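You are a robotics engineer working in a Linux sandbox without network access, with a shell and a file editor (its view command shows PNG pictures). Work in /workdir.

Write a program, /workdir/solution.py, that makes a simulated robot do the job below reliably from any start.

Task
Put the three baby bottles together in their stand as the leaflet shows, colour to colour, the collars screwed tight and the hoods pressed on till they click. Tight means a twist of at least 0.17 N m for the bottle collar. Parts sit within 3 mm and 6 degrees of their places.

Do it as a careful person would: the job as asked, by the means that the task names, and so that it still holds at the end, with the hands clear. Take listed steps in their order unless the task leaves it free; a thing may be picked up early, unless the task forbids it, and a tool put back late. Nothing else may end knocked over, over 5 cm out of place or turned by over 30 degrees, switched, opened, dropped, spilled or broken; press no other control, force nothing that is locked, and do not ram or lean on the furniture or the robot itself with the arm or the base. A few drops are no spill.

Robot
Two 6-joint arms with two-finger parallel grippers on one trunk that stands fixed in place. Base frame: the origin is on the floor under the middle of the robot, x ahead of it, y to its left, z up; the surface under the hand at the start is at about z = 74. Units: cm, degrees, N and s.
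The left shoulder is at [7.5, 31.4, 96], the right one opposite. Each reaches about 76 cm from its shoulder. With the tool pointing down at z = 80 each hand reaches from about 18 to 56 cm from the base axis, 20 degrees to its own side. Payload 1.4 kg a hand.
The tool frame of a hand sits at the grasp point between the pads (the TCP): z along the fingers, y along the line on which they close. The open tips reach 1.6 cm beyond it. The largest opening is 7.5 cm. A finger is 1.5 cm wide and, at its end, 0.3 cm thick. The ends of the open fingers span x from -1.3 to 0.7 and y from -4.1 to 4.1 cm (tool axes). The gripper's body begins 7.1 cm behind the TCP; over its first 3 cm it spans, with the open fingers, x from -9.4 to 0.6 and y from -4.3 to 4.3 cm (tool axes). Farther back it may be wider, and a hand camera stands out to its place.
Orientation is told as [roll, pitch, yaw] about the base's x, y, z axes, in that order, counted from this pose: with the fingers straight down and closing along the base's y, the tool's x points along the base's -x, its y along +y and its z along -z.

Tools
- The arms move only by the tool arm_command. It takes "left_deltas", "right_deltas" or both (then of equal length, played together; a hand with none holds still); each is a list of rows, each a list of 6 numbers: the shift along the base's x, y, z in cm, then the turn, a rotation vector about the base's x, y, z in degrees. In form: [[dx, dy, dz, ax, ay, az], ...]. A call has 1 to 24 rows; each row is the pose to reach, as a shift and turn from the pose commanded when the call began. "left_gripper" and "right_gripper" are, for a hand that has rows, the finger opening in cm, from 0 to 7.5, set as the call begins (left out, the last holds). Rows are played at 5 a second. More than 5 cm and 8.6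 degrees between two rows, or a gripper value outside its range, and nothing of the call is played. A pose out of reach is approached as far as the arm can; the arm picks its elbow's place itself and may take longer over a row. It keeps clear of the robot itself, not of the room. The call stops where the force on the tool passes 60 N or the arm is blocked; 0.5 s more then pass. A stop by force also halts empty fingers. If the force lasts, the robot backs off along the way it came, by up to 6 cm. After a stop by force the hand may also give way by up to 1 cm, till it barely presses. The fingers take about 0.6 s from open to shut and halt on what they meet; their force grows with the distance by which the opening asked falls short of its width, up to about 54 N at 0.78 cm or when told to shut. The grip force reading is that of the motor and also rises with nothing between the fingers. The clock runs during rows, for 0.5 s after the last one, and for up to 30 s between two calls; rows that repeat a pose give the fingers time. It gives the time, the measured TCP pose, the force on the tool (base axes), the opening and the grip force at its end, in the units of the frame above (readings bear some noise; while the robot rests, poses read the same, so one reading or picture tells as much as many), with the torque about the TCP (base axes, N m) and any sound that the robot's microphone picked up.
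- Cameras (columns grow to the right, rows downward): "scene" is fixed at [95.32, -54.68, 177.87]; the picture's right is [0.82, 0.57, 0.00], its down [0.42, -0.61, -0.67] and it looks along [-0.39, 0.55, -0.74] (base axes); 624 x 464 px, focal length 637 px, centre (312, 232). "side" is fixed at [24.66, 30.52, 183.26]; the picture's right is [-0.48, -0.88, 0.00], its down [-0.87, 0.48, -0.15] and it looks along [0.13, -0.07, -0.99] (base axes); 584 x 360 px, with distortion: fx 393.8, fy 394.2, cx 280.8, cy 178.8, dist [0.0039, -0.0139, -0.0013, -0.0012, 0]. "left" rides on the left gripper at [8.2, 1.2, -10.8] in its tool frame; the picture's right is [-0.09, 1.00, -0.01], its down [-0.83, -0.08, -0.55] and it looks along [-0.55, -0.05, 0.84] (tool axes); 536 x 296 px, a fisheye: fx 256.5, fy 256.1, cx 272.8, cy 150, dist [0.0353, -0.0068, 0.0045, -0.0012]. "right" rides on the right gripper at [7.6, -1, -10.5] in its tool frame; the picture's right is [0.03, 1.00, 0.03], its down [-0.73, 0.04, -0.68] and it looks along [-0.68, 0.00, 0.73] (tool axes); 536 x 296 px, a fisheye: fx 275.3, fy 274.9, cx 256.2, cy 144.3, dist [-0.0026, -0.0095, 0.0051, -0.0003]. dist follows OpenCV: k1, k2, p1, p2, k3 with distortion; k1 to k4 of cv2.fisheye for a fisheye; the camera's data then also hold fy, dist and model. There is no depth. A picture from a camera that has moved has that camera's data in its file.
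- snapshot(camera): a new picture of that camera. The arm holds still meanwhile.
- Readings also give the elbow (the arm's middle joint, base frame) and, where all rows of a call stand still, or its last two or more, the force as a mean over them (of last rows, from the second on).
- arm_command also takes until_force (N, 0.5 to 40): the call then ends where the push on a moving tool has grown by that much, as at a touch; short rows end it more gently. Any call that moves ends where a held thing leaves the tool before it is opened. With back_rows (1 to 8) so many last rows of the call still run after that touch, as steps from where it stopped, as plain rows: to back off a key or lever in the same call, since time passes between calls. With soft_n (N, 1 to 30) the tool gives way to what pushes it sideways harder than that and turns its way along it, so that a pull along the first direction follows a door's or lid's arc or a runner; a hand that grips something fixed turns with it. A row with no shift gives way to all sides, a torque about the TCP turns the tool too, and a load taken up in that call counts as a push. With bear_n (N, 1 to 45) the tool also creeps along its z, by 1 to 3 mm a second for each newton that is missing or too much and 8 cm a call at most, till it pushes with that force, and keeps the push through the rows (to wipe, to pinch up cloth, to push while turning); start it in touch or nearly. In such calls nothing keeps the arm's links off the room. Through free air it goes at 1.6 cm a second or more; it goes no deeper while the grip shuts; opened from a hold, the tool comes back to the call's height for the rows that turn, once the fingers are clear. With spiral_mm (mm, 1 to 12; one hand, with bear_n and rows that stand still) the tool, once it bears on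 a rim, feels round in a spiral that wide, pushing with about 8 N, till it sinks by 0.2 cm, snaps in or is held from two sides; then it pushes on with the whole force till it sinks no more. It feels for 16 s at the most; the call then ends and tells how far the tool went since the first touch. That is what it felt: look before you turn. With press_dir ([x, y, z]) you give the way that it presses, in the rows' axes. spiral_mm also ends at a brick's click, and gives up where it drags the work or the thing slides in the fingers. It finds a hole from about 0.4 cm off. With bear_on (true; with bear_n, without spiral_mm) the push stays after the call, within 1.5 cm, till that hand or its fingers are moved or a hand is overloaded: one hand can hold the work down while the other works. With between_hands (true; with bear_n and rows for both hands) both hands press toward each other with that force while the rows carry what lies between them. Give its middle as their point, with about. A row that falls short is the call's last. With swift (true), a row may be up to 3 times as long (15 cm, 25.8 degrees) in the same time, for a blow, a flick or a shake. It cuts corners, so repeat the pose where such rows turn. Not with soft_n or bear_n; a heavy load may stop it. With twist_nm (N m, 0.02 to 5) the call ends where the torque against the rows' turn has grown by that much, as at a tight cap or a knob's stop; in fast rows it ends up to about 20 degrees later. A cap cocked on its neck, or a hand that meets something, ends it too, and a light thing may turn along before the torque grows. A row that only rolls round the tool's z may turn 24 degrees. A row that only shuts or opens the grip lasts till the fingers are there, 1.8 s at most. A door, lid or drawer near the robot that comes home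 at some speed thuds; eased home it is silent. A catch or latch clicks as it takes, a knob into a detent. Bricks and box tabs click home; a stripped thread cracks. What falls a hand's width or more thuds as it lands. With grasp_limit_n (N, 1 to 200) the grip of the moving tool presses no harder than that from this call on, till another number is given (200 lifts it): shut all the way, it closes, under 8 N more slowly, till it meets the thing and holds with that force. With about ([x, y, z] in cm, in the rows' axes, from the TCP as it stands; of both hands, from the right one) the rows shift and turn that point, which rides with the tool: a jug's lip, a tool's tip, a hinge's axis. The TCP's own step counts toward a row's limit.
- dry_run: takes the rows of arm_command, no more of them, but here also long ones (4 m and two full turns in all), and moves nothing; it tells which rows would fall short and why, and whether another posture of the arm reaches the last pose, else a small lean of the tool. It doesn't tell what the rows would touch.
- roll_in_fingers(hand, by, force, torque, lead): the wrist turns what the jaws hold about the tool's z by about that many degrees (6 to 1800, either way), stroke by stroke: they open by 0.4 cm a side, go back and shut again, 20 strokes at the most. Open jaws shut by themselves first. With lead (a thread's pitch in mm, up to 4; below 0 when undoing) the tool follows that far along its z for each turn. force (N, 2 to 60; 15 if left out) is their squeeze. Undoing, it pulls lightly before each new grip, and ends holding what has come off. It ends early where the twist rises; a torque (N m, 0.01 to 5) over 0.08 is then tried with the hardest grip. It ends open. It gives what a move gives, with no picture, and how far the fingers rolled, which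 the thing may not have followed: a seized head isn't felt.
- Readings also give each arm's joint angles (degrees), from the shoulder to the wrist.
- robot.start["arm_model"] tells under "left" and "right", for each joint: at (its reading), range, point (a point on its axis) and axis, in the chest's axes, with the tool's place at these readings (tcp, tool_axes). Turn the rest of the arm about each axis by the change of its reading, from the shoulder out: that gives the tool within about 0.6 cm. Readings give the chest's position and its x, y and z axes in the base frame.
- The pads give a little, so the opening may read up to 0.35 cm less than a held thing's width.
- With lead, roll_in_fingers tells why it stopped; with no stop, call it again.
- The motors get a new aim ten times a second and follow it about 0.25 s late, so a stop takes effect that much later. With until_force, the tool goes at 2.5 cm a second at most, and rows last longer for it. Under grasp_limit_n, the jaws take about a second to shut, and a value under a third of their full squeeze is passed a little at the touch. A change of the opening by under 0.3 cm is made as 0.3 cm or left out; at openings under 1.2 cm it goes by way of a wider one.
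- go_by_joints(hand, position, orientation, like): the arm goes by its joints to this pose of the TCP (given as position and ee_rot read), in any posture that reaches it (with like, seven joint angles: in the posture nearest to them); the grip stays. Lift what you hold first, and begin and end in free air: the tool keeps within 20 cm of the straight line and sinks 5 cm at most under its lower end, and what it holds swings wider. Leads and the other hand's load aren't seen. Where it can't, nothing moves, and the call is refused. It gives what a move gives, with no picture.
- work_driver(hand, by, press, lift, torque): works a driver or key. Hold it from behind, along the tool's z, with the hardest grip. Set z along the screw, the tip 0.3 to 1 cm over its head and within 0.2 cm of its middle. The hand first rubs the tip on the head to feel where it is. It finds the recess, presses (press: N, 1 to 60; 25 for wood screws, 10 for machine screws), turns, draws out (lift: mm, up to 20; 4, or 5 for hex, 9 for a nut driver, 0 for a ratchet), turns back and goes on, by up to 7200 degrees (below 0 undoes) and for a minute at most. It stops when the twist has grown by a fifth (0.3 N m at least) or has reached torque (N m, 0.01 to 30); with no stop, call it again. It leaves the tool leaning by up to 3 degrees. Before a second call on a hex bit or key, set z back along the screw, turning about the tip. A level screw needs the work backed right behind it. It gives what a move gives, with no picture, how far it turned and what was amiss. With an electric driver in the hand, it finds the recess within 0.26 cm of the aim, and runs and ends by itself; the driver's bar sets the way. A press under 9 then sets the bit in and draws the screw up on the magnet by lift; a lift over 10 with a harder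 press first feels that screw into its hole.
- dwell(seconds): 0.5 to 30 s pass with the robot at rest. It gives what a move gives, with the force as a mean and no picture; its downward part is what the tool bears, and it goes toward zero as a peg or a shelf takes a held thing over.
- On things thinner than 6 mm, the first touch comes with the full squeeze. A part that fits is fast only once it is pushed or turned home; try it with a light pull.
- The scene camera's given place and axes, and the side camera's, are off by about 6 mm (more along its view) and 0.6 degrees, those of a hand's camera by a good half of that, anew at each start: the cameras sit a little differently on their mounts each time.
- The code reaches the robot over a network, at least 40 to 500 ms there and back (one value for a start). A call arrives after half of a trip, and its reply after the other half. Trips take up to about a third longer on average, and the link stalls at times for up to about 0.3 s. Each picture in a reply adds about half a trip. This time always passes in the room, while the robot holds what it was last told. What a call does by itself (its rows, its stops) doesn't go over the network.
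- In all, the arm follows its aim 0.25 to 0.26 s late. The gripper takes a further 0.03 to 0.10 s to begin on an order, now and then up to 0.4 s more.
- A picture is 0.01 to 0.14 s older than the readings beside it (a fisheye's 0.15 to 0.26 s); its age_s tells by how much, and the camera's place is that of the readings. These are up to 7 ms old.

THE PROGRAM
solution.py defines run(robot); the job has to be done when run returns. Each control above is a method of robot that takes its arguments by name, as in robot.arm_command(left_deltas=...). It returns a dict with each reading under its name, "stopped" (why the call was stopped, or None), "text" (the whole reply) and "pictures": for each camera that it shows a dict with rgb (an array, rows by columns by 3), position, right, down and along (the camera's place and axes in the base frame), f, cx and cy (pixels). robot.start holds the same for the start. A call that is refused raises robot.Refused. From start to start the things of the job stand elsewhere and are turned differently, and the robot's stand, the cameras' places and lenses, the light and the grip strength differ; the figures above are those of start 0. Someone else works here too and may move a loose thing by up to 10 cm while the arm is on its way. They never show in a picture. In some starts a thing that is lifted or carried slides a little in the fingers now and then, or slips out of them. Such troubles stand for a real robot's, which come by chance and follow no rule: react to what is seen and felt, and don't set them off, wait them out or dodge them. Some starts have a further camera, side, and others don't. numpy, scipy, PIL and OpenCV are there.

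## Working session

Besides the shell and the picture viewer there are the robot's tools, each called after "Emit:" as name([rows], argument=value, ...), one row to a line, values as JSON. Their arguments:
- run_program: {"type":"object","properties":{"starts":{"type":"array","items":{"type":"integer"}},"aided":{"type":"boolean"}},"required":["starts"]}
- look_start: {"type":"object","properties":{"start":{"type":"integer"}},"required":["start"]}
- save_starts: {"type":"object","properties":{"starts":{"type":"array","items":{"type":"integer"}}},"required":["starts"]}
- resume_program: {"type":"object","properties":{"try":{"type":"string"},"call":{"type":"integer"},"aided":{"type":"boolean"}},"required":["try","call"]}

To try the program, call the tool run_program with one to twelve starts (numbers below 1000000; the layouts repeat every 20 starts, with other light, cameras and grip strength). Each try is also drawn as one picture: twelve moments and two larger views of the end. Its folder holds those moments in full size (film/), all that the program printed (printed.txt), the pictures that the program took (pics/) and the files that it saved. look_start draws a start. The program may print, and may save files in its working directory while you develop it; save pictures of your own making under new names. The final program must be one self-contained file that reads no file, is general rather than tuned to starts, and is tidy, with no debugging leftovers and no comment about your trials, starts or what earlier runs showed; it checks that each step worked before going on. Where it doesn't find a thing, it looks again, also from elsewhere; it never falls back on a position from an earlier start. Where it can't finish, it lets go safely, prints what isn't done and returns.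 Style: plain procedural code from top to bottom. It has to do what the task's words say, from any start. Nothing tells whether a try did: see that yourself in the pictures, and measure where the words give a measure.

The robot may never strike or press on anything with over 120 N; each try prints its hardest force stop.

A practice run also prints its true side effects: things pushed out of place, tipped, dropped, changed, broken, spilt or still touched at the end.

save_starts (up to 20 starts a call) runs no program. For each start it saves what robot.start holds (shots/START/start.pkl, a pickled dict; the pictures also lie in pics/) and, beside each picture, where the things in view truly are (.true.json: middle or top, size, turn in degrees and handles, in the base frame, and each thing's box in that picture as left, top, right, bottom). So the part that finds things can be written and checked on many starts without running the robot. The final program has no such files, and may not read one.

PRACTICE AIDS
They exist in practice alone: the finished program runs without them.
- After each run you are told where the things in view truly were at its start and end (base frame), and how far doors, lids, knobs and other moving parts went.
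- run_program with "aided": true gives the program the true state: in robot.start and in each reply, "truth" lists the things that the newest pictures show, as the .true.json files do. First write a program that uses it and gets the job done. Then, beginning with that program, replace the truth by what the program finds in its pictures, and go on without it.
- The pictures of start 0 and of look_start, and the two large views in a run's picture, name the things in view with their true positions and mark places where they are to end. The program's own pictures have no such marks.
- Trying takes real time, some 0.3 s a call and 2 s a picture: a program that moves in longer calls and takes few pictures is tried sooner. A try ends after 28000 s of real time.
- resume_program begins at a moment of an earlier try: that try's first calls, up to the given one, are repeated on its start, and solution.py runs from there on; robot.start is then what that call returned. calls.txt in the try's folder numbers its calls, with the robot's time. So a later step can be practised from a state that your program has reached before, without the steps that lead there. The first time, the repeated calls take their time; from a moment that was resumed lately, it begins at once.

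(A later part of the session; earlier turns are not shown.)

```bash
cd /workdir && cat src/d_see.py
```

```text
# ================================================================ pictures

def project(shot, points):
    """Pixels of points given in a hand camera's frame."""
    radius = np.hypot(points[..., 0], points[..., 1]) + 1e-9
    angle = np.arctan2(radius, points[..., 2])
    scale = angle * np.polyval(np.r_[shot["dist"][::-1], 1], angle ** 2) / radius
    return points[..., :2] * scale[..., None] * [shot["f"], shot["fy"]] + [shot["cx"], shot["cy"]]


def rays(shot, pixels):
    """Unit rays of pixels, in a hand camera's frame."""
    plane = (np.asarray(pixels, float) - [shot["cx"], shot["cy"]]) / [shot["f"], shot["fy"]]
    bent = np.linalg.norm(plane, axis=-1, keepdims=True) + 1e-9
    angle = bent
    for _ in range(5):
        angle = bent / np.polyval(np.r_[shot["dist"][::-1], 1], angle ** 2)
    return np.concatenate([plane / bent * np.sin(angle), np.cos(angle)], axis=-1)


def sample(image, pixels):
    flat = pixels.astype(np.float32).reshape(len(pixels), -1, 2)
    values = cv2.remap(image, flat[..., 0], flat[..., 1], cv2.INTER_LINEAR,
                       borderMode=cv2.BORDER_REPLICATE)
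    return values.reshape(pixels.shape[:-1] + image.shape[2:])


def picture_pose(picture):
    u, _, v = np.linalg.svd(np.c_[picture["right"], picture["down"], picture["along"]])
    return np.array(picture["position"], float), u @ v


def take_shot(hand):
    """A picture of a hand's camera, with the arm's state when it was taken."""
    arm = ARM[hand]
    shot = dict(LINK["robot"].snapshot(camera=hand)["pictures"][hand])
    place, axes = picture_pose(shot)
    tool = axes @ arm["mount"][1].T
    q = inverse(hand, place - tool @ arm["mount"][0], tool)
    q = arm["q"] if q is None else q
    shot.update(hand=hand, q=q, torques=weight_torques(hand, q), play=arm["play"].copy(),
                opening=jaw_width(hand))
    return develop(shot)


def develop(shot):
    """Add the colour and edge images that the fits work on."""
    lab = cv2.cvtColor(shot["rgb"].astype(np.float32) / 255, cv2.COLOR_RGB2Lab)
    smooth = cv2.GaussianBlur(lab * np.float32([0.8, 1, 1]), (0, 0), 0.7)
    gx = cv2.Scharr(smooth, cv2.CV_32F, 1, 0) / 32
    gy = cv2.Scharr(smooth, cv2.CV_32F, 0, 1) / 32
    xx, yy, xy = (gx * gx).sum(2), (gy * gy).sum(2), (gx * gy).sum(2)
    grain = cv2.GaussianBlur(np.dstack([xx - yy, 2 * xy]) / (xx + yy + 4)[..., None], (0, 0), 0.8)
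    shot.update(lab=lab, smooth=smooth, grain=grain, free=free_view(shot))
    return shot


def camera_pose(shot, holder=None, cal=None):
    """The camera's place and axes: in the table frame, or in its own hand's if that is the holder."""
    arm = ARM[shot["hand"]]
    cal = arm["cal"] if cal is None else cal
    place = arm["mount"][0] + cal[MOUNT][:3]
    axes = turn(cal[MOUNT][3:]) @ arm["mount"][1]
    if holder:
        return place, axes
    point, tool = true_hand(shot["hand"], cal, shot["q"], shot["torques"], shot["play"])
    return point + tool @ place, tool @ axes


def camera_jacobian(shot, holder):
    """Shift and turn of the camera per unit of each calibration value."""
    key = ("jacobian", holder)
    if key not in shot:
        cal = ARM[shot["hand"]]["cal"]
        place, axes = camera_pose(shot, holder)
        columns = []
        for change in np.eye(len(cal)) * 1e-4:
            new_place, new_axes = camera_pose(shot, holder, cal + change)
            spin = new_axes @ axes.T
            columns.append(np.r_[new_place - place, spin[2, 1], spin[0, 2], spin[1, 0]] / 1e-4)
        shot[key] = np.array(columns).T
    return shot[key]


def free_view(shot):
    """Where the picture is not taken up by the hand itself."""
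    place, axes = camera_pose(shot, shot["hand"])
    taken = np.zeros(shot["rgb"].shape[:2], np.uint8)
    for corners in hand_hulls(shot["opening"]):
        share = np.linspace(0, 1, 9)[:, None, None, None]
        points = (corners[:, None] * share + corners[None] * (1 - share)).reshape(-1, 3)
        pixels = np.round(project(shot, (points - place) @ axes)).astype(np.int32)
        cv2.fillConvexPoly(taken, cv2.convexHull(pixels), 1)
    taken = cv2.dilate(taken, np.ones((5, 5), np.uint8))
    taken[:4] = taken[-4:] = taken[:, :4] = taken[:, -4:] = 1
    return taken == 0


def in_view(shot, points):
    """Which points in the camera's frame are in the picture and not behind the hand."""
    pixels = np.clip(np.round(project(shot, points)), 0, np.array(shot["free"].shape[::-1]) - 1).astype(int)
    return shot["free"][pixels[..., 1], pixels[..., 0]] & (unit(points)[..., 2] > 0.52)


def hand_hulls(opening):
    """Corners of the fingers' sections and of the gripper's body, in the tool frame."""
    hulls = []
    for side, pair in itertools.product((-1, 1), zip(FINGER, FINGER[1:])):
        hulls.append(np.array([[x, side * (opening / 2 + y), z] for z, far, *faces in pair
                               for x in (FINGER_BACK, far) for y in faces]))
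    wide = max(opening / 2 + FINGER[-1, 3], 4.3)
    return hulls + [np.array(list(itertools.product((-9.4, FINGER_BACK), (-wide, wide), (-11, -6.1))))]


# ================================================================ outlines of the parts

def circle(radius, height, step):
    """Points of a level circle, their tangents and their outward directions."""
    count = max(12, int(2 * np.pi * radius / step))
    angles = (np.arange(count) + 0.5) * 2 * np.pi / count
    out = np.c_[np.cos(angles), np.sin(angles), np.zeros(count)]
    return out * radius + height * UP, np.cross(UP, out), out


def hidden_by(profile, points, eye, grow):
    """Which points a round part hides from the eye; all in that part's frame."""
    low, high = profile[:, 1].min(), profile[:, 1].max()
    reach = np.hypot(profile[:, 0].max(), (high - low) / 2)
    towards = eye - points
    distance = np.linalg.norm(towards, axis=1, keepdims=True)
    towards = towards / distance
    nearest = ((UP * (low + high) / 2 - points) * towards).sum(1, keepdims=True)
    along = np.clip(nearest + np.linspace(-reach, reach, int(reach * 12)), 0.05, distance)
    probes = points[:, None] + along[..., None] * towards[:, None]
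    wall = np.interp(probes[..., 2], profile[1:-1, 1], profile[1:-1, 0])
    return ((probes[..., 2] > low - grow) & (probes[..., 2] < high + grow)
            & (np.hypot(probes[..., 0], probes[..., 1]) < wall + grow)).any(1)


def round_outline(kind, eye, step):
    """Points, tangents and outward normals of the edges that the eye sees on a round part."""
    profile = PROFILE[kind]
    edges = np.diff(profile, axis=0)
    normals = unit(np.c_[edges[:, 1], -edges[:, 0]])
    away, side = np.hypot(eye[0], eye[1]) + 1e-9, np.arctan2(eye[1], eye[0])
    pieces = []
    for k, ((radius, height), edge, normal) in enumerate(zip(profile, edges, normals)):
        cosine = (radius * normal[0] - normal[1] * (eye[2] - height)) / (normal[0] * away + 1e-9)
        if abs(cosine) < 1:
            for angle in (side + np.arccos(cosine), side - np.arccos(cosine)):
                out = np.array([np.cos(angle), np.sin(angle), 0])
                start, run = radius * out + height * UP, edge[0] * out + edge[1] * UP
                count = int(np.linalg.norm(np.cross(run, unit(eye - start))) / step + 0.5)
                share = (np.arange(count)[:, None] + 0.5) / max(count, 1)
                pieces.append((start + share * run, np.tile(unit(run), (count, 1)),
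                               np.tile(normal[0] * out + normal[1] * UP, (count, 1))))
        if k and edges[k - 1, 0] * edge[1] > edges[k - 1, 1] * edge[0]:
            points, tangents, out = circle(radius, height, step)
            below, above = (n[0] * out + n[1] * UP for n in (normals[k - 1], normal))
            a, b = (((eye - points) * n).sum(1, keepdims=True) for n in (below, above))
            rim = (a * b < 0)[:, 0]
            pieces.append((points[rim], tangents[rim], unit(below * abs(b) + above * abs(a))[rim]))
    for radius, height, on_top in MARKINGS[kind]:
        points, tangents, out = circle(radius, height, step)
        shown = (unit(eye - points) * (UP if on_top else out)).sum(1) > 0.2
        pieces.append((points[shown], tangents[shown], out[shown]))
    points, tangents, out = (np.concatenate(column) for column in zip(*pieces))
    shown = ~hidden_by(profile, points, eye, -0.05)
    return points[shown], tangents[shown], out[shown]


def stand_outline(eye, step):
    """The rims of the stand's holes and its outline."""
    pieces = []
    for k in (-1, 0, 1):
        points, tangents, out = circle(HOLE_RADIUS, STAND_SIZE[2], step)
        pieces.append((points + [k * HOLE_PITCH, 0, 0], tangents, out))
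    for axis, sign in itertools.product((0, 1), (-1, 1)):
        out, along = sign * np.eye(3)[axis], np.eye(3)[1 - axis]
        places = np.arange(0.4 - STAND_SIZE[1 - axis], STAND_SIZE[1 - axis] - 0.3, 1.5 * step)[:, None]
        height = 0 if eye @ out > STAND_SIZE[axis] else STAND_SIZE[2]
        pieces.append((out * STAND_SIZE[axis] + places * along + height * UP,
                       np.tile(along, (len(places), 1)), np.tile(out, (len(places), 1))))
    return [np.concatenate(column) for column in zip(*pieces)]


def finger_outline(opening):
    """The outer edge, the tip and the inner edge of both open fingers, in the tool frame."""
    pieces = []
    for side in (-1, 1):
        outer = [[FINGER_BACK, side * (opening / 2 + y), z] for z, _, _, y in FINGER[:5]]
        inner = [[far, side * (opening / 2 + y), z] for z, far, y, _ in FINGER[:4]]
        tip = [FINGER_BACK, side * opening / 2, FINGER[0, 0]]
        for line, out in ((outer, side), ([tip] + inner, -side)):
            for start, end in zip(np.array(line), np.array(line[1:])):
                count = max(1, int(np.linalg.norm(end - start) / 0.15))
                share = (np.arange(count)[:, None] + 0.5) / count
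                pieces.append((start + share * (end - start), np.tile(unit(end - start), (count, 1)),
                               np.tile([0.0, out, 0.0], (count, 1))))
    return [np.concatenate(column) for column in zip(*pieces)]


def seen_from(shot, thing):
    """A thing's origin and axes in the camera's frame; the jaws may have squashed the axes."""
    place, axes = camera_pose(shot, thing["holder"])
    return axes.T @ (thing["at"] - place), axes.T @ np.diag([1, thing["squash"], 1]) @ thing["axes"]


def in_sight(shot, things):
    """The things that could show in this picture, each with its pose in the camera's frame."""
    return [(thing, *seen_from(shot, thing)) for thing in things
            if thing["shown"] and thing["holder"] in (None, shot["hand"])]


def behind_boxes(shot, points):
    """Which points, in the camera's frame, the stand or the rack hides."""
    place, axes = camera_pose(shot)
    hidden = np.zeros(len(points), bool)
    for origin, box_axes, low, high in BOXES.values():
        eye, towards = (place - origin) @ box_axes, points @ axes.T @ box_axes + 1e-9
        crossings = np.sort([(low + 0.5 - eye) / towards, (high - 0.5 - eye) / towards], axis=0)
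        hidden |= np.maximum(crossings[0].max(1), 0) < np.minimum(crossings[1].min(1), 1)
    return hidden


def visible_edges(shot, thing, origin, axes, others):
    """A thing's unhidden edges in the camera's frame, and the share of its outline that they are."""
    eye = -np.linalg.solve(axes, origin)
    step = 2.5 * np.linalg.norm(origin + 2 * axes[:, 2]) / shot["f"]
    points, tangents, out = (stand_outline(eye, step) if thing["kind"] == "stand"
                             else round_outline(thing["kind"], eye, step))
    hung = thing["kind"] == "vent" and not thing["holder"] and thing["at"][2] > 5
    shown = points[:, 2] >= (0 if hung else -np.inf)
    total = max(shown.sum(), 1)
    points, tangents, out = points @ axes.T + origin, tangents @ axes.T, out @ axes.T
    shown &= in_view(shot, points) & ~behind_boxes(shot, points)
    for other, other_origin, other_axes in others:
        if other is thing or other["kind"] == "stand" or not shown.any():
            continue
        profile = PROFILE[other["kind"]]
        middle = other_origin + other_axes[:, 2] * (profile[0, 1] + profile[-1, 1]) / 2
        near = shown & (np.linalg.norm(np.cross(unit(points), middle), axis=1) < np.ptp(profile[:, 1]) / 2 + 3)
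        if near.any():
            into = np.linalg.inv(other_axes)
            shown[near] = ~hidden_by(profile, (points[near] - other_origin) @ into.T, -into @ other_origin, 0.1)
    return points[shown], tangents[shown], out[shown], shown.sum() / total


# ================================================================ fitting outlines to pictures

def edge_pixels(shot, points, tangents, out):
    """Pixels of edge points, the edges' outward normals, and the pixels moved per cm."""
    pixels = project(shot, points)
    slopes = (project(shot, points[:, None] + np.eye(3) * 1e-3) - pixels[:, None]) / 1e-3
    normals = unit(np.einsum("nij,ni->nj", slopes, tangents)[:, ::-1] * [1, -1])
    across = np.einsum("nij,nj->ni", slopes, normals)
    sign = np.where((across * out).sum(1) < 0, -1, 1)[:, None]
    return pixels, normals * sign, across * sign


def best_shift(shot, pixels, normals, spread):
    """The shift of an outline, within its expected spread, that lays it best on the picture's edges."""
    reach = int(min(3 * np.sqrt(np.linalg.eigvalsh(spread)[1]) + 1, 36))
    stride = 1 + reach // 14
    grid = np.arange(-(reach // stride), reach // stride + 1) * stride
    shifts = np.stack(np.meshgrid(grid, grid), -1).reshape(-1, 2)
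    some = slice(None, None, 1 + len(pixels) // 90)
    nx, ny = normals[some].T
    grain = sample(shot["grain"], pixels[some, None] + shifts)
    score = np.einsum("nsk,kn->s", grain, np.array([nx * nx - ny * ny, 2 * nx * ny])) / len(nx)
    unlikely = np.einsum("si,ij,sj->s", shifts, np.linalg.inv(spread + np.eye(2)), shifts)
    return shifts[np.argmax(score - 0.012 * unlikely)]


def find_edges(shot, pixels, normals, reach):
    """Along each normal: the offset of the likeliest edge and its weight."""
    offsets = np.arange(-reach - 1, reach + 1.01, 0.5)
    values = sample(shot["smooth"], pixels[:, None] + offsets[:, None] * normals[:, None])
    slope = np.linalg.norm(values[:, 2:] - values[:, :-2], axis=2)
    before, middle, after, offsets = slope[:, :-2], slope[:, 1:-1], slope[:, 2:], offsets[2:-2]
    merit = np.where((middle >= before) & (middle > after), middle * np.exp(-0.5 * (offsets / reach) ** 2), 0)
    best = (np.arange(len(pixels)), merit.argmax(1))
    bend = np.minimum((before - 2 * middle + after)[best], -1e-6)
    strength = middle[best] * (merit[best] > 0)
    inner, outer = (values[best[0], np.clip(best[1] + 2 + side, 0, len(offsets) + 3), 0] for side in (-4, 4))
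    bloom = 0.85 * (inner - outer) / (inner + outer + 8)  # the brighter side seems to reach farther
    return (offsets[best[1]] + np.clip(0.25 * (before - after)[best] / bend, -0.5, 0.5) - bloom,
            strength ** 2 / (strength ** 2 + 6))


def fit_edges(shot, edges, origin, cov, softness=1e-4):
    """Fit edges to the picture, given the covariance of their shift and turn about origin.

    Blur may make the outline seem larger, and a soft thing may be stretched along the jaws' line; both are fitted too.
    Gives the shift and turn, the information on them, the stretch, and the share of the edges that matched.
    """
    points, tangents, out = edges
    prior = np.linalg.inv(block_diag(cov + np.eye(6) * 1e-9, BLUR ** 2, softness ** 2))
    arms, jaws = points - origin, ARM[shot["hand"]]["mount"][1][1]
    stretch = np.outer(arms @ jaws, jaws)
    centre = points.mean(0)
    slopes = (project(shot, centre + np.eye(3) * 1e-3) - project(shot, centre)).T / 1e-3
    lever = slopes @ np.c_[np.eye(3), np.cross(np.eye(3), centre - origin).T]
    trust = min(1.0, 30 / len(points)) / 0.35 ** 2
    change = np.zeros(8)
    pixels, normals, _ = edge_pixels(shot, points, tangents, out)
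    spread = lever @ cov @ lever.T
    if np.trace(spread) > 0.7:
        shift = best_shift(shot, pixels, normals, spread)
        change[:6] = cov @ lever.T @ np.linalg.solve(spread + 0.1 * np.eye(2), shift)
    for reach in (3.0, 2.5, 2.0, 1.5) if np.trace(spread) > 0.7 else (2.0, 1.5):
        spin = turn(change[3:6]).T
        turned = (arms + change[7] * stretch) @ spin
        pixels, normals, across = edge_pixels(shot, origin + change[:3] + turned, tangents @ spin, out @ spin)
        pixels += change[6] * normals
        miss, weight = find_edges(shot, pixels, normals, reach)
        rows = np.c_[across, np.cross(turned, across), np.ones(len(miss)), (across * stretch).sum(1)]
        step = np.zeros(8)
        for _ in range(3):
            robust = trust * weight / (1 + ((miss - rows @ step) / (0.35 * reach)) ** 2)
            information = rows.T @ (rows * robust[:, None])
            step = np.linalg.solve(information + prior, rows.T @ (robust * miss) - prior @ change)
        change = change + step
    nx, ny = normals.T
    grain = sample(shot["grain"], pixels)
    aligned = grain[:, 0] * (nx * nx - ny * ny) + grain[:, 1] * 2 * nx * ny
    matched = (np.abs(miss - rows @ step) < 0.9) & (aligned > 0.15)
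    glare = ~matched & (sample(shot["lab"], pixels)[:, 0] > 94)
    information = information[:6, :6] - information[:6, 6:] @ np.linalg.solve((information + prior)[6:, 6:], information[6:, :6])
    shot["blur"] = change[6]
    return change[:6], information, change[7], matched.sum() / max((~glare).sum(), 0.6 * len(glare))


# ================================================================ the estimate

def new_rows(count):
    size = len(BELIEF["cov"])
    BELIEF["cov"] = np.pad(BELIEF["cov"], (0, count))
    return np.arange(size, size + count)


def forget(rows, deviations):
    """Make these values independent of all else, and uncertain by so much."""
    cov = BELIEF["cov"]
    cov[rows] = 0
    cov[:, rows] = 0
    cov[rows, rows] = np.square(deviations)


def put_thing(thing, at, axes, deviations, holder=None):
    """Say where a thing is taken to be: on the table's frame, or riding in a hand's."""
    thing.update(at=np.array(at, float), axes=axes, holder=holder, shown=True, squash=1, softness=1e-4, usual=0)
    forget(thing["index"], deviations)


def loosen(things, pivot, deviations, axes=np.eye(3)):
    """Allow for these things having shifted along these axes, and turned about them at the pivot, as one."""
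    rows = np.concatenate([thing["index"] for thing in things])
    motion = np.vstack([np.block([[axes, np.cross(axes.T, thing["at"] - pivot).T],
                                  [np.zeros((3, 3)), axes]]) for thing in things]) * deviations
    BELIEF["cov"][np.ix_(rows, rows)] += motion @ motion.T


def sensitivity(shot, thing):
    """The rows of the estimate that a thing's look depends on, and how it moves with them."""
    place, axes = camera_pose(shot, thing["holder"])
    camera = camera_jacobian(shot, thing["holder"])
    moved = np.vstack([camera[:3] + np.cross(camera[3:].T, thing["at"] - place).T, camera[3:]])
    rows, slopes = ARM[shot["hand"]]["index"], -moved
    if "index" in thing:
        rows, slopes = np.r_[rows, thing["index"]], np.c_[slopes, np.eye(6)]
    return rows, np.kron(np.eye(2), axes.T) @ slopes


def absorb(rows, slopes, change, information):
    """Kalman update of arms and things with one fitted outline."""
    cov = BELIEF["cov"]
    link = cov[:, rows] @ slopes.T
    spread = slopes @ link[rows] + np.eye(6) * 1e-9
    step = link @ np.linalg.solve(spread, change)
    cov -= link @ np.linalg.solve(np.eye(6) + information @ spread, information) @ link.T
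    cov[:] = (cov + cov.T) / 2
    for arm in ARM.values():
        arm["cal"] += step[arm["index"]]
    for thing in THINGS:
        part = step[thing["index"]]
        thing["at"] = thing["at"] + part[:3]
        thing["axes"] = turn(part[3:]) @ thing["axes"]


def observe(shot, thing):
    """Fit one thing and learn from it. True if it is there, False if not, None if the picture doesn't tell."""
    origin, axes = seen_from(shot, thing)
    if unit(origin + 2 * axes[:, 2])[2] < 0.3:
        return None
    *edges, share = visible_edges(shot, thing, origin, axes, in_sight(shot, THINGS))
    if len(edges[0]) < 14 or share < (0.1 if thing["holder"] else 0.25):
        return None
    rows, slopes = sensitivity(shot, thing)
    cov = slopes @ BELIEF["cov"][np.ix_(rows, rows)] @ slopes.T
    change, information, stretch, match = fit_edges(shot, edges, origin, cov, thing["softness"])
    thing["match"] = match
    if match < (0.45 if thing["kind"] == "bottle" or thing["holder"] else 0.55):
        return False if share > 0.6 and match < 0.33 else None
    absorb(rows, slopes, change, information * (0.3 if thing["kind"] == "bottle" else 1))
    thing["squash"] *= 1 + stretch
    thing["blur"] = shot["blur"]
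    return True


def observe_fingers(shot):
    """Learn how the camera sits on the hand from where the open fingers show."""
    fingers = {"kind": "fingers", "at": np.zeros(3), "axes": np.eye(3), "holder": shot["hand"], "squash": 1}
    origin, axes = seen_from(shot, fingers)
    points, tangents, out = (column @ axes.T for column in finger_outline(shot["opening"]))
    rows, slopes = sensitivity(shot, fingers)
    cov = slopes @ BELIEF["cov"][np.ix_(rows, rows)] @ slopes.T
    fits = []
    for depth in (0, -1, 1, -2, 2):
        shift = unit(origin) * depth * np.sqrt(unit(origin) @ cov[:3, :3] @ unit(origin))
        change, information, _, match = fit_edges(shot, (points + origin + shift, tangents, out), origin + shift, cov)
        fits.append((match, change + np.r_[shift, 0, 0, 0], information))
    match, change, information = max(fits, key=lambda fit: fit[0])
    if match > 0.7:
        absorb(rows, slopes, change, information)
        shot["free"] = free_view(shot)


def look(hand, shot=None):
    """Take a picture and bring the estimate up to date with it."""
    shot = shot or take_shot(hand)
    order = sorted(in_sight(shot, THINGS), key=lambda seen: (
        seen[0]["kind"] == "bottle", np.trace(BELIEF["cov"][np.ix_(seen[0]["index"], seen[0]["index"])]) > 0.1,
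        seen[0]["kind"] != "stand", np.linalg.norm(seen[1])))
    for thing in THINGS:
        thing.update(seen=None, match=0)
    for thing, _, _ in order:
        thing["seen"] = observe(shot, thing)
        if thing["kind"] == "stand":
            BOXES["stand"] = (thing["at"], thing["axes"], STAND_SIZE * [-1, -1, 0], STAND_SIZE)
    return shot


def begin(robot):
    """Set up the arms' state from the first reading, and list the things in the order to search for them."""
    start = robot.start
    for state in (LINK, ARM, THINGS, BOXES, STACKS, DONE):
        state.clear()
    LINK.update(robot=robot, clicks=0, surveys=0)
    STACKS.update({colour: [] for colour in COLOURS})
    BELIEF["cov"] = np.zeros((0, 0))
    for hand in HANDS:
        point = np.array(start[hand + "_position"], float)
        tool = Rotation.from_euler("xyz", start[hand + "_ee_rot"], degrees=True).as_matrix() @ TOOL_DOWN
        place, axes = picture_pose(start["pictures"][hand])
        q = inverse(hand, point, tool)
        ARM[hand] = {"q": q, "aim": q, "open": 7.5, "play": np.zeros(6), "cal": CALIBRATION.copy(),
                     "index": new_rows(len(CALIBRATION)),
                     "mount": (tool.T @ (place - point), tool.T @ axes)}
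        forget(ARM[hand]["index"], CALIBRATION_SD)
    heights = [arm["index"][2] for arm in ARM.values()]
    BELIEF["cov"][np.ix_(heights, heights)] += 0.8 ** 2  # the table's height is shared by both arms
    for kind, colour in [*itertools.product(("collar", "hood", "teat", "bottle", "vent"), COLOURS), ("stand", "tan")]:
        THINGS.append({"kind": kind, "colour": "tan" if kind == "teat" else colour, "index": new_rows(6),
                       "at": np.zeros(3), "axes": np.eye(3), "holder": None, "shown": False,
                       "grasp_yaws": [], "seat_yaws": []})
    take_reading(start)
```

```bash
cd /workdir && cat src/e_find.py src/f_plan.py
```

```text
# ================================================================ searching pictures

def colour_at(shot, points):
    """The number in COLOURS of the colour along each row of points in the camera's frame, or -1."""
    _, a, b = np.median(sample(shot["lab"], project(shot, points)), axis=1).T
    return np.select([(a < -7) & (b > -8) & (b < -1.6 * a), (b > 17) & (np.abs(a) < 0.6 * b),
                      (a > 8) & (b < 1.1 * a)], range(3), -1)


def likeness(shot, points, tangents):
    """How well each row of edge points in the camera's frame lies along the picture's edges."""
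    pixels = project(shot, points)
    tx, ty = np.moveaxis(unit(project(shot, points + 0.01 * tangents) - pixels), -1, 0)
    grain, shown = sample(shot["grain"], pixels), in_view(shot, points)
    along = grain[..., 0] * (ty * ty - tx * tx) - grain[..., 1] * 2 * tx * ty
    return (along * shown).sum(1) / np.maximum(shown.sum(1), 0.85 * shown.shape[1])


def sightings(shot, kind):
    """Where a picture seems to show upright things of a kind: the score, colour and ray of each.

    A round thing looks the same all round a circle about the camera's foot, so the search goes circle by circle.
    """
    if kind in shot:
        return shot[kind]
    place, axes = camera_pose(shot)
    radius, height = PAINT[kind]
    paint = [[radius * np.cos(angle), radius * np.sin(angle), height] for angle in np.linspace(-1, 1, 5)]
    found, spacing = [], (place[2] - REST.get(kind, 0)) / 170
    for away in np.arange(0.5, 300 if kind == "vent" else 230) * spacing:
        eye = np.array([away, 0, 170 * spacing])
        spins = Rotation.from_rotvec(np.linspace(0, 2 * np.pi, int(6 + 6 * away / spacing))[:, None] * UP).as_matrix()
        spots, spins = (place - eye @ spins)[:, :2], spins @ axes
        spins = spins[in_view(shot, (height * UP - eye) @ spins) & np.all((spots > WORK_AREA[0]) & (spots < WORK_AREA[1]), 1)]
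        colours = colour_at(shot, (paint - eye) @ spins) if len(spins) and kind != "hole" else np.ones(len(spins), int)
        spins, colours = spins[colours >= 0], colours[colours >= 0]
        if len(spins):
            step = 4 * np.linalg.norm(eye) / shot["f"]
            points, tangents, _ = circle(HOLE_RADIUS, 0, step) if kind == "hole" else round_outline(kind, eye, step)
            above = points[:, 2] > -0.1
            scores = likeness(shot, (points[above] - eye) @ spins, tangents[above] @ spins)
            found += [(scores[k], COLOURS[colours[k]], -eye @ spins[k]) for k in np.flatnonzero(scores > LEAST_LIKENESS[kind])]
    shot[kind] = []
    for sighting in sorted(found, key=lambda each: -each[0]):
        if all(np.linalg.norm(sighting[2] - other[2]) > 3 for other in shot[kind]):
            shot[kind].append(sighting)
    return shot[kind]


def unclaimed(shots, kind, colour):
    """The sightings that no known part accounts for: their scores, their spots, and picture and ray of each."""
    scores, spots, sources = [], np.zeros((0, 3)), []
    for shot in shots:
        place, axes = camera_pose(shot)
        known = [origin + thing_axes[:, 2] * PAINT[thing["kind"]][1] for thing, origin, thing_axes in in_sight(shot, THINGS)
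                 if thing["kind"] in PAINT and (kind == "hole" or SHADE[thing["colour"]] == SHADE[colour])]
        for score, shade, ray in sightings(shot, kind):
            middle = unit(ray + axes[2] * PAINT[kind][1])
            if shade == SHADE[colour] and all(np.linalg.norm(np.cross(middle, other)) > 2.4 for other in known):
                spots = np.vstack([spots, place + axes @ ray * (REST.get(kind, 0) - place[2]) / (axes[2] @ ray)])
                scores.append(score)
                sources.append((shot, ray))
    return np.array(scores), spots, sources


def aim_at(shot, thing, ray):
    """Learn from a thing having been sighted along a ray, unless that is too far from what is known."""
    rows, slopes = sensitivity(shot, thing)
    cov = slopes @ BELIEF["cov"][np.ix_(rows, rows)] @ slopes.T
    across = np.c_[np.linalg.svd(ray[None])[2][1:], np.zeros((2, 3))]
    miss = -across[:, :3] @ seen_from(shot, thing)[0]
    pull = np.linalg.solve(across @ cov @ across.T + 0.3 ** 2 * np.eye(2), miss)
    if miss @ pull < 14:
        absorb(rows, slopes, cov @ across.T @ pull, across.T @ across / 0.3 ** 2)


def copy_estimate():
    return copy.deepcopy([BELIEF, *ARM.values(), *THINGS])


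def restore_estimate(saved):
    for state, values in zip([BELIEF, *ARM.values(), *THINGS], copy.deepcopy(saved)):
        state.update(values)


def locate(thing, shots):
    """Try a part at the spots where most sightings agree, and put it where most pictures bear it out."""
    scores, spots, sources = unclaimed(shots, thing["kind"], thing["colour"])
    near = np.linalg.norm(spots[:, None] - spots, axis=2) < 3
    weights = (scores - LEAST_LIKENESS[thing["kind"]]) ** 2
    support = near @ weights + weights
    before = copy_estimate()
    most, chosen = 1, before
    for _ in range(12):
        if not support.any() or most > 4:
            break
        best = support.argmax()
        support[near[best]] = 0
        put_thing(thing, spots[best], np.eye(3), [4, 4, 0.1 if thing["kind"] == "vent" else 0.01, 0.002, 0.002, 0])
        for k in sorted(np.flatnonzero(scores > scores[best] - 0.15), key=lambda k: np.linalg.norm(spots[k] - spots[best])):
            aim_at(sources[k][0], thing, sources[k][1])
        aimed, votes = copy_estimate(), sum(VOTE[observe(shot, thing)] for shot in shots)
        if votes > most:
            most, chosen = votes, aimed
        restore_estimate(before)
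    restore_estimate(chosen)


def locate_stand(stand, shots):
    """Put the stand where three holes are sighted in a row."""
    scores, spots, _ = unclaimed(shots, "hole", "tan")
    rows = []
    for first, last in itertools.combinations(spots[scores > 0.65], 2):
        if abs(np.linalg.norm(last - first) - 2 * HOLE_PITCH) < 1.2:
            support = [(np.linalg.norm(spots - hole, axis=1) < 1.2) @ (scores - LEAST_LIKENESS["hole"]) ** 2
                       for hole in (first, (first + last) / 2, last)]
            rows.append((np.prod(support), *(first + last)[:2] / 2, np.arctan2(*(last - first)[1::-1])))
    if rows and max(rows)[0] > 0.001:
        _, x, y, yaw = max(rows)
        put_thing(stand, [x, y, 0], about(2, yaw), [0.6, 0.6, 0.01, 0.002, 0.002, 0.04])


def read_marks(stand, shots):
    """Tell each hole's colour by how much redder than the wood the marks beside it are."""
    marks = np.array([[0, side * y, z] for side in (-1, 1) for y, z in ((3.6, STAND_SIZE[2]), (STAND_SIZE[1], 1.8))])
    places = np.array([-HOLE_PITCH, 0, HOLE_PITCH])
    redness, count = np.zeros(3), np.zeros(3)
    for shot in shots:
        origin, axes = seen_from(shot, stand)
        eye = -origin @ axes
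        facing = marks[(marks[:, 2] > 3) | (eye[1] / marks[:, 1] > 2)]
        mark, wood = ((facing + (places[:, None, None] + aside) * [1, 0, 0]) @ axes.T + origin for aside in (0, 3.3))
        shown = in_view(shot, mark) & in_view(shot, wood)
        change = sample(shot["lab"], project(shot, mark)) - sample(shot["lab"], project(shot, wood))
        redness += (change[..., 1] * shown).sum(1)
        count += shown.sum(1)
    stand["holes"] = dict(zip(COLOURS, places[np.argsort(redness / np.maximum(count, 1))]))
    stand["shown"] = count.min() > 0


def review(shots):
    """Fit all things to pictures that were taken before. Gives, per thing, how many more bear it out than deny it."""
    votes = np.zeros(len(THINGS))
    for shot in shots:
        arm = ARM[shot["hand"]]
        shot.pop(("jacobian", None), None)
        look(shot["hand"], shot)
        votes += [VOTE[thing["seen"]] for thing in THINGS]
        arm["cal"][DRIFT] = 0
        forget(arm["index"][DRIFT], CALIBRATION_SD[DRIFT])
    return votes


def find_lost(shots):
    """Search these pictures for all things whose place isn't known."""
    lost = lost_things()
    for thing in lost:
        (locate_stand if thing["kind"] == "stand" else locate)(thing, shots)
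    for thing, votes in zip(THINGS, review(shots)):
        if votes <= 0 and among(thing, lost):
            thing["shown"] = False
    if the_stand()["shown"] and among(the_stand(), lost):
        read_marks(the_stand(), shots)
    vents = np.array([thing["at"] for thing in THINGS if thing["kind"] == "vent" and thing["shown"]])
    if len(vents) == 3 and "rack" not in BOXES:
        along = np.linalg.svd(vents - vents.mean(0))[2][0]
        BOXES["rack"] = (vents.mean(0) * [1, 1, 0], about(2, np.arctan2(along[1], along[0])), RACK_SIZE * [-1, -1, 0], RACK_SIZE)


def grip_axes(thing):
    """In the tool frame: the way across a held part between the pads, the jaws' line, and the part's axis."""
    return about(1, grip_pitch(thing))


def find_in_hand(shot, thing):
    """Search for how a held part has slid and turned between the pads. False if it isn't there.

    The camera hardly sees a shift along its view, so a slide along the part's own axis is taken as the likelier one.
    """
    hand = thing["holder"]
    grid = np.array(list(itertools.product(np.arange(-10, 11) / 10, [0], np.arange(-20, 21) / 13)))
    shifts, slides = grid @ grip_axes(thing).T, []
    for angle in np.radians(np.arange(-27, 28, 1.5)):
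        spin = about(1, angle)
        turned = {**thing, "at": PAD + spin @ (thing["at"] - PAD), "axes": spin @ thing["axes"]}
        points, tangents, _, _ = visible_edges(shot, turned, *seen_from(shot, turned), [])
        if len(points) > 14:
            some = slice(None, None, 1 + len(points) // 80)
            scores = likeness(shot, points[some] + (shifts @ camera_pose(shot, hand)[1])[:, None], tangents[some])
            unlikely = np.abs(grid) @ [2.5, 0, 0.6] + 2 * abs(angle)
            scores -= 0.08 * unlikely + 0.06 * (unlikely > 0)
            slides.append((scores.max(), angle, scores.argmax()))
    score, angle, best = max(slides, default=(0, 0, 0))
    if score < LEAST_LIKENESS[thing["kind"]] - 0.05:
        return False
    if angle or grid[best].any():
        for each in held_by(hand):
            each.update(at=PAD + about(1, angle) @ (each["at"] - PAD) + shifts[best], axes=about(1, angle) @ each["axes"])
        size = np.linalg.norm(grid[best]) + abs(angle)
        loosen(held_by(hand), PAD, [0.2 * size, 0.03, 0.08, 0.01, 0.015 + 0.2 * abs(angle), 0.01], grip_axes(thing))
        thing["seen"] = observe(shot, thing)
    return True

# ================================================================ keeping clear

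def world_pose(thing):
    """A thing's origin and axes in the table frame, whether or not it is held."""
    if thing["holder"] is None:
        return thing["at"], thing["axes"]
    point, axes = hand_pose(thing["holder"])
    return point + axes @ thing["at"], axes @ thing["axes"]


def held_by(hand):
    return [thing for thing in THINGS if thing["holder"] == hand]


def among(thing, things):
    return any(thing is other for other in things)


def hand_points(hand, opening):
    """Points all over the fingers, the gripper's body and the camera, in the tool frame."""
    depths = np.array([1.55, 0.8, 0, -0.8, -1.6, -2.6, -3.7, -4.9, -6.15])
    sections = zip(depths, *(np.interp(-depths, -FINGER[:, 0], FINGER[:, k]) for k in (1, 2, 3)))
    fingers = [[x, side * (opening / 2 + y), z] for z, far, *faces in sections
               for x in np.linspace(far, FINGER_BACK, int(3 - 0.6 * far)) for y in faces for side in (-1, 1)]
    body = itertools.product(np.linspace(-9.4, FINGER_BACK, 7), np.linspace(-4.5, 4.5, 7), [-7])
    wrist = itertools.product(np.linspace(-9.4, FINGER_BACK, 5), (-5.5, -2, 2, 5.5), (-9.5, -12))
    camera = ARM[hand]["mount"][0] + list(itertools.product((-4, -1.5, 1.7), (-1.7, 1.7), (-2, 1.2)))
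    return np.vstack([fingers, list(body), list(wrist), camera])


def load_points(hand):
    """Points all over what the hand holds, in the tool frame."""
    rings = [thing["at"] + circle(radius, height, 9)[0] @ thing["axes"].T
             for thing in held_by(hand) for radius, bottom, top in SOLID[thing["kind"]]
             for height in np.arange(bottom, top, 2.0)]
    return np.vstack(rings + [np.zeros((0, 3))])


def hand_boxes(hand):
    """The room that a hand takes up, as boxes."""
    pose, camera = hand_pose(hand), ARM[hand]["mount"][0]
    return [(*pose, camera - 2, camera + 2), (*pose, np.array([-9.4, -6, -22]), np.array([FINGER_BACK, 6, -4])),
            (*pose, np.array([-5, -4.8, -4]), np.array([FINGER_BACK, 4.8, FINGER[0, 0]]))]


def distances(hand, cloud, ignore=(), boxes=()):
    """How far points in the table frame are from the boxes and from the parts that the hand doesn't hold."""
    least = np.full(cloud.shape[:-1], np.inf)
    for origin, axes, low, high in [*BOXES.values(), *((np.zeros(3), np.eye(3), *box) for box in BODY), *boxes]:
        local = (cloud - origin) @ axes
        least = np.minimum(least, np.maximum(low - local, local - high).max(-1))
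    for thing in THINGS:
        if thing["shown"] and thing["kind"] in SOLID and thing["holder"] != hand and not among(thing, ignore):
            origin, axes = world_pose(thing)
            x, y, z = np.moveaxis((cloud - origin) @ axes, -1, 0)
            for radius, bottom, top in SOLID[thing["kind"]]:
                least = np.minimum(least, np.max([np.hypot(x, y) - radius, bottom - z, z - top], axis=0))
    return least


def room(hand, poses, points, ignore=(), boxes=()):
    """For each pose, the least gap around points that ride on the hand.

    The fingertips may come closer to what lies below them than the rest may.
    """
    cloud = np.array([point + points @ axes.T for point, axes in poses])
    cloud[..., 2] += np.clip(points[:, 2] - 0.4, 0, 1.1) * (points[:, 2] <= FINGER[0, 0])
    return np.minimum(distances(hand, cloud, ignore, boxes), cloud[..., 2]).min(1)


def raised(hand, pose, height, least_pull):
    """The pose lifted to a height and drawn toward the shoulder, farther if the reach demands it."""
    point, axes = np.r_[pose[0][:2], max(pose[0][2], height)], pose[1]
    inward = unit((SHOULDER[hand] - point) * [1, 1, 0])
    for pull in range(least_pull, 22, 2):
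        if joints_for(hand, point + pull * inward, axes) is not None:
            return point + pull * inward, axes
    return pose


def travel(hand, point, axes, opening=None):
    """Go to a pose in free air by the lowest way that keeps clear of everything."""
    arm, start, goal = ARM[hand], hand_pose(hand), (point, axes)
    points = np.vstack([hand_points(hand, max(opening or 0, jaw_width(hand))), load_points(hand)])
    ways = []
    for pull, height in itertools.product((0, 10), (0, 9, 13, 17, 20, 23, 26, 29, 32)):
        first, last = raised(hand, start, height, pull), raised(hand, goal, height, pull)
        up, down = line_joints(hand, start, first, 3.0), line_joints(hand, last, goal, 3.0)
        over = joints_for(hand, *last)
        if down is None or over is None:
            continue
        up = up or [arm["q"]]
        path = up + in_rows(hand, [over], 4.0, up[-1]) + down
        poses = [true_hand(hand, arm["cal"], q, weight_torques(hand, q), 0.0)
                 for q in [arm["q"]] + in_rows(hand, path, 1.5, arm["q"])]
        gaps = room(hand, poses, points, boxes=hand_boxes(OTHER[hand]))
        track = np.array([pose[0][:2] for pose in poses])
        wanted = np.min([gaps[end] - 0.2 + 0.4 * np.linalg.norm(track - track[end], axis=1)
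                         for end in (0, -1)], axis=0)
        ways.append(((gaps - np.minimum(wanted, 1.8)).min(), path))
        if ways[-1][0] >= 0:
            break
    spare, path = max(ways, key=lambda way: way[0], default=(-np.inf, None))
    if spare < -1.0:
        raise Trouble("the %s hand has no clear way" % hand)
    follow(hand, path, opening)


def high_pose(hand, swivel, reach, pitch, twist, height=23):
    point = SHOULDER[hand] * [1, 1, 0] + about(2, np.radians(swivel)) @ [reach, 0, height]
    return point, tool_axes(*np.radians([swivel + twist, pitch]))


def park(hand):
    """Take a hand out of the other one's way."""
    point, axes = high_pose(hand, *PARK[hand])
    if np.linalg.norm(hand_pose(hand)[0] - point) > 4:
        travel(hand, point, axes)


# ================================================================ choosing poses

def swing(start, end):
    """The smallest rotation that takes one direction to another."""
    normal = np.cross(start, end)
    return turn(unit(normal) * np.arctan2(np.linalg.norm(normal), start @ end))


def hand_yaw(hand):
    axes = hand_pose(hand)[1]
    return np.arctan2(-axes[0, 1], axes[1, 1])


def grasp_pose(thing, yaw, pitch):
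    """The hand's pose that has the fingertips at their height on a part."""
    axes, along = tool_axes(yaw, pitch), thing["axes"][:, 2]
    corners = np.array([[x, 0, FINGER[0, 0]] for x in (FINGER[0, 1], FINGER_BACK)])
    drop = -((corners - PAD) @ axes.T @ along).min()
    return thing["at"] + (GRIP[thing["kind"]][0] + drop) * along - axes @ PAD, axes


def grip_of(thing, pose):
    """How a thing that stands free would sit in a hand at this pose."""
    return {"kind": thing["kind"], "at": (thing["at"] - pose[0]) @ pose[1], "axes": pose[1].T @ thing["axes"]}


def grip_pitch(grip):
    """The hand's pitch that has the held part upright."""
    return np.arctan2(-grip["axes"][0, 2], -grip["axes"][2, 2])


def carry_pose(grip, at, yaw):
    """The hand's pose that has the held part upright at this place."""
    axes = tool_axes(yaw, grip_pitch(grip))
    axes = swing(axes @ grip["axes"][:, 2], UP) @ axes
    return at - axes @ grip["at"], axes


def pose_cost(hand, pose, lift, points, ignore):
    """How awkward it is to work at a pose and rise from it; infinite if it can't be done."""
    joints = [joints_for(hand, pose[0] + height * UP, pose[1], 0.1) for height in (0, lift)]
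    if any(q is None for q in joints):
        return np.inf
    gap = room(hand, [pose], points, ignore)[0]
    if gap < 0.3:
        return np.inf
    stretch = max(0, np.radians(55) - min(q[2] for q in joints))
    return abs(joints[0][4]) + abs(joints[0][5]) + 30 * stretch ** 2 + 4 * max(0, 1.3 - gap)


def yaw_costs(hand, grip, at, lift, ignore=()):
    """The hand's yaws around a place, and the cost of having the held part there at each."""
    yaws = bearing(hand, at) + np.radians(np.arange(-105, 106, 15))
    points = hand_points(hand, GRIP[grip["kind"]][2])
    return yaws, np.array([pose_cost(hand, carry_pose(grip, at, yaw), lift, points, ignore) for yaw in yaws])


def widest_sweep(yaws, costs):
    """The ends of the longest unbroken run of easy yaws."""
    runs = [[yaw for yaw, _ in run] for easy, run in
            itertools.groupby(zip(yaws, costs), lambda pair: pair[1] < min(costs.min() + 1.3, 99)) if easy]
    best = max(runs, key=len, default=[0])
    return best[0], best[-1]


def tried(yaws, earlier):
    """A cost on the yaws that lie near those of earlier attempts."""
    return sum(np.exp(-((yaws - yaw) / 0.35) ** 2) for yaw in earlier)


def grasps(hand, thing, most_pitch, ignore=()):
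    """The ways to take a thing: for each pitch the cost, the best yaw and that pitch."""
    points = hand_points(hand, GRIP[thing["kind"]][2])
    yaws = bearing(hand, thing["at"]) + np.radians(np.arange(-105, 106, 15))
    found = []
    for pitch in np.radians(np.arange(-10, most_pitch + 1, 4)):
        costs = np.array([pose_cost(hand, grasp_pose(thing, yaw, pitch), lift_height(thing), points, [thing, *ignore])
                          for yaw in yaws]) + tried(yaws, thing["grasp_yaws"])
        if costs.min() < np.inf:
            found.append((costs.min() + 5 * abs(pitch - np.radians(10)) + 3 * (pitch < 0.1), yaws[costs.argmin()], pitch))
    return found


def easy_to_take(hands, thing, most_pitch):
    """Whether one of the hands can still take a thing once the bottles are in the stand."""
    BOXES["bottles"] = (*BOXES["stand"][:2], np.array([-11, -2.6, 0]), np.array([11, 2.6, 18]))
    easy = any(grasps(hand, thing, most_pitch) for hand in hands)
    del BOXES["bottles"]
    return easy


def lift_height(thing):
    """How far the hand goes straight down to take a thing, and straight up with it."""
    return {"bottle": 6.5, "vent": 9.8, "teat": 4.5, "collar": 3.5, "hood": 5.0}[thing["kind"]]
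```

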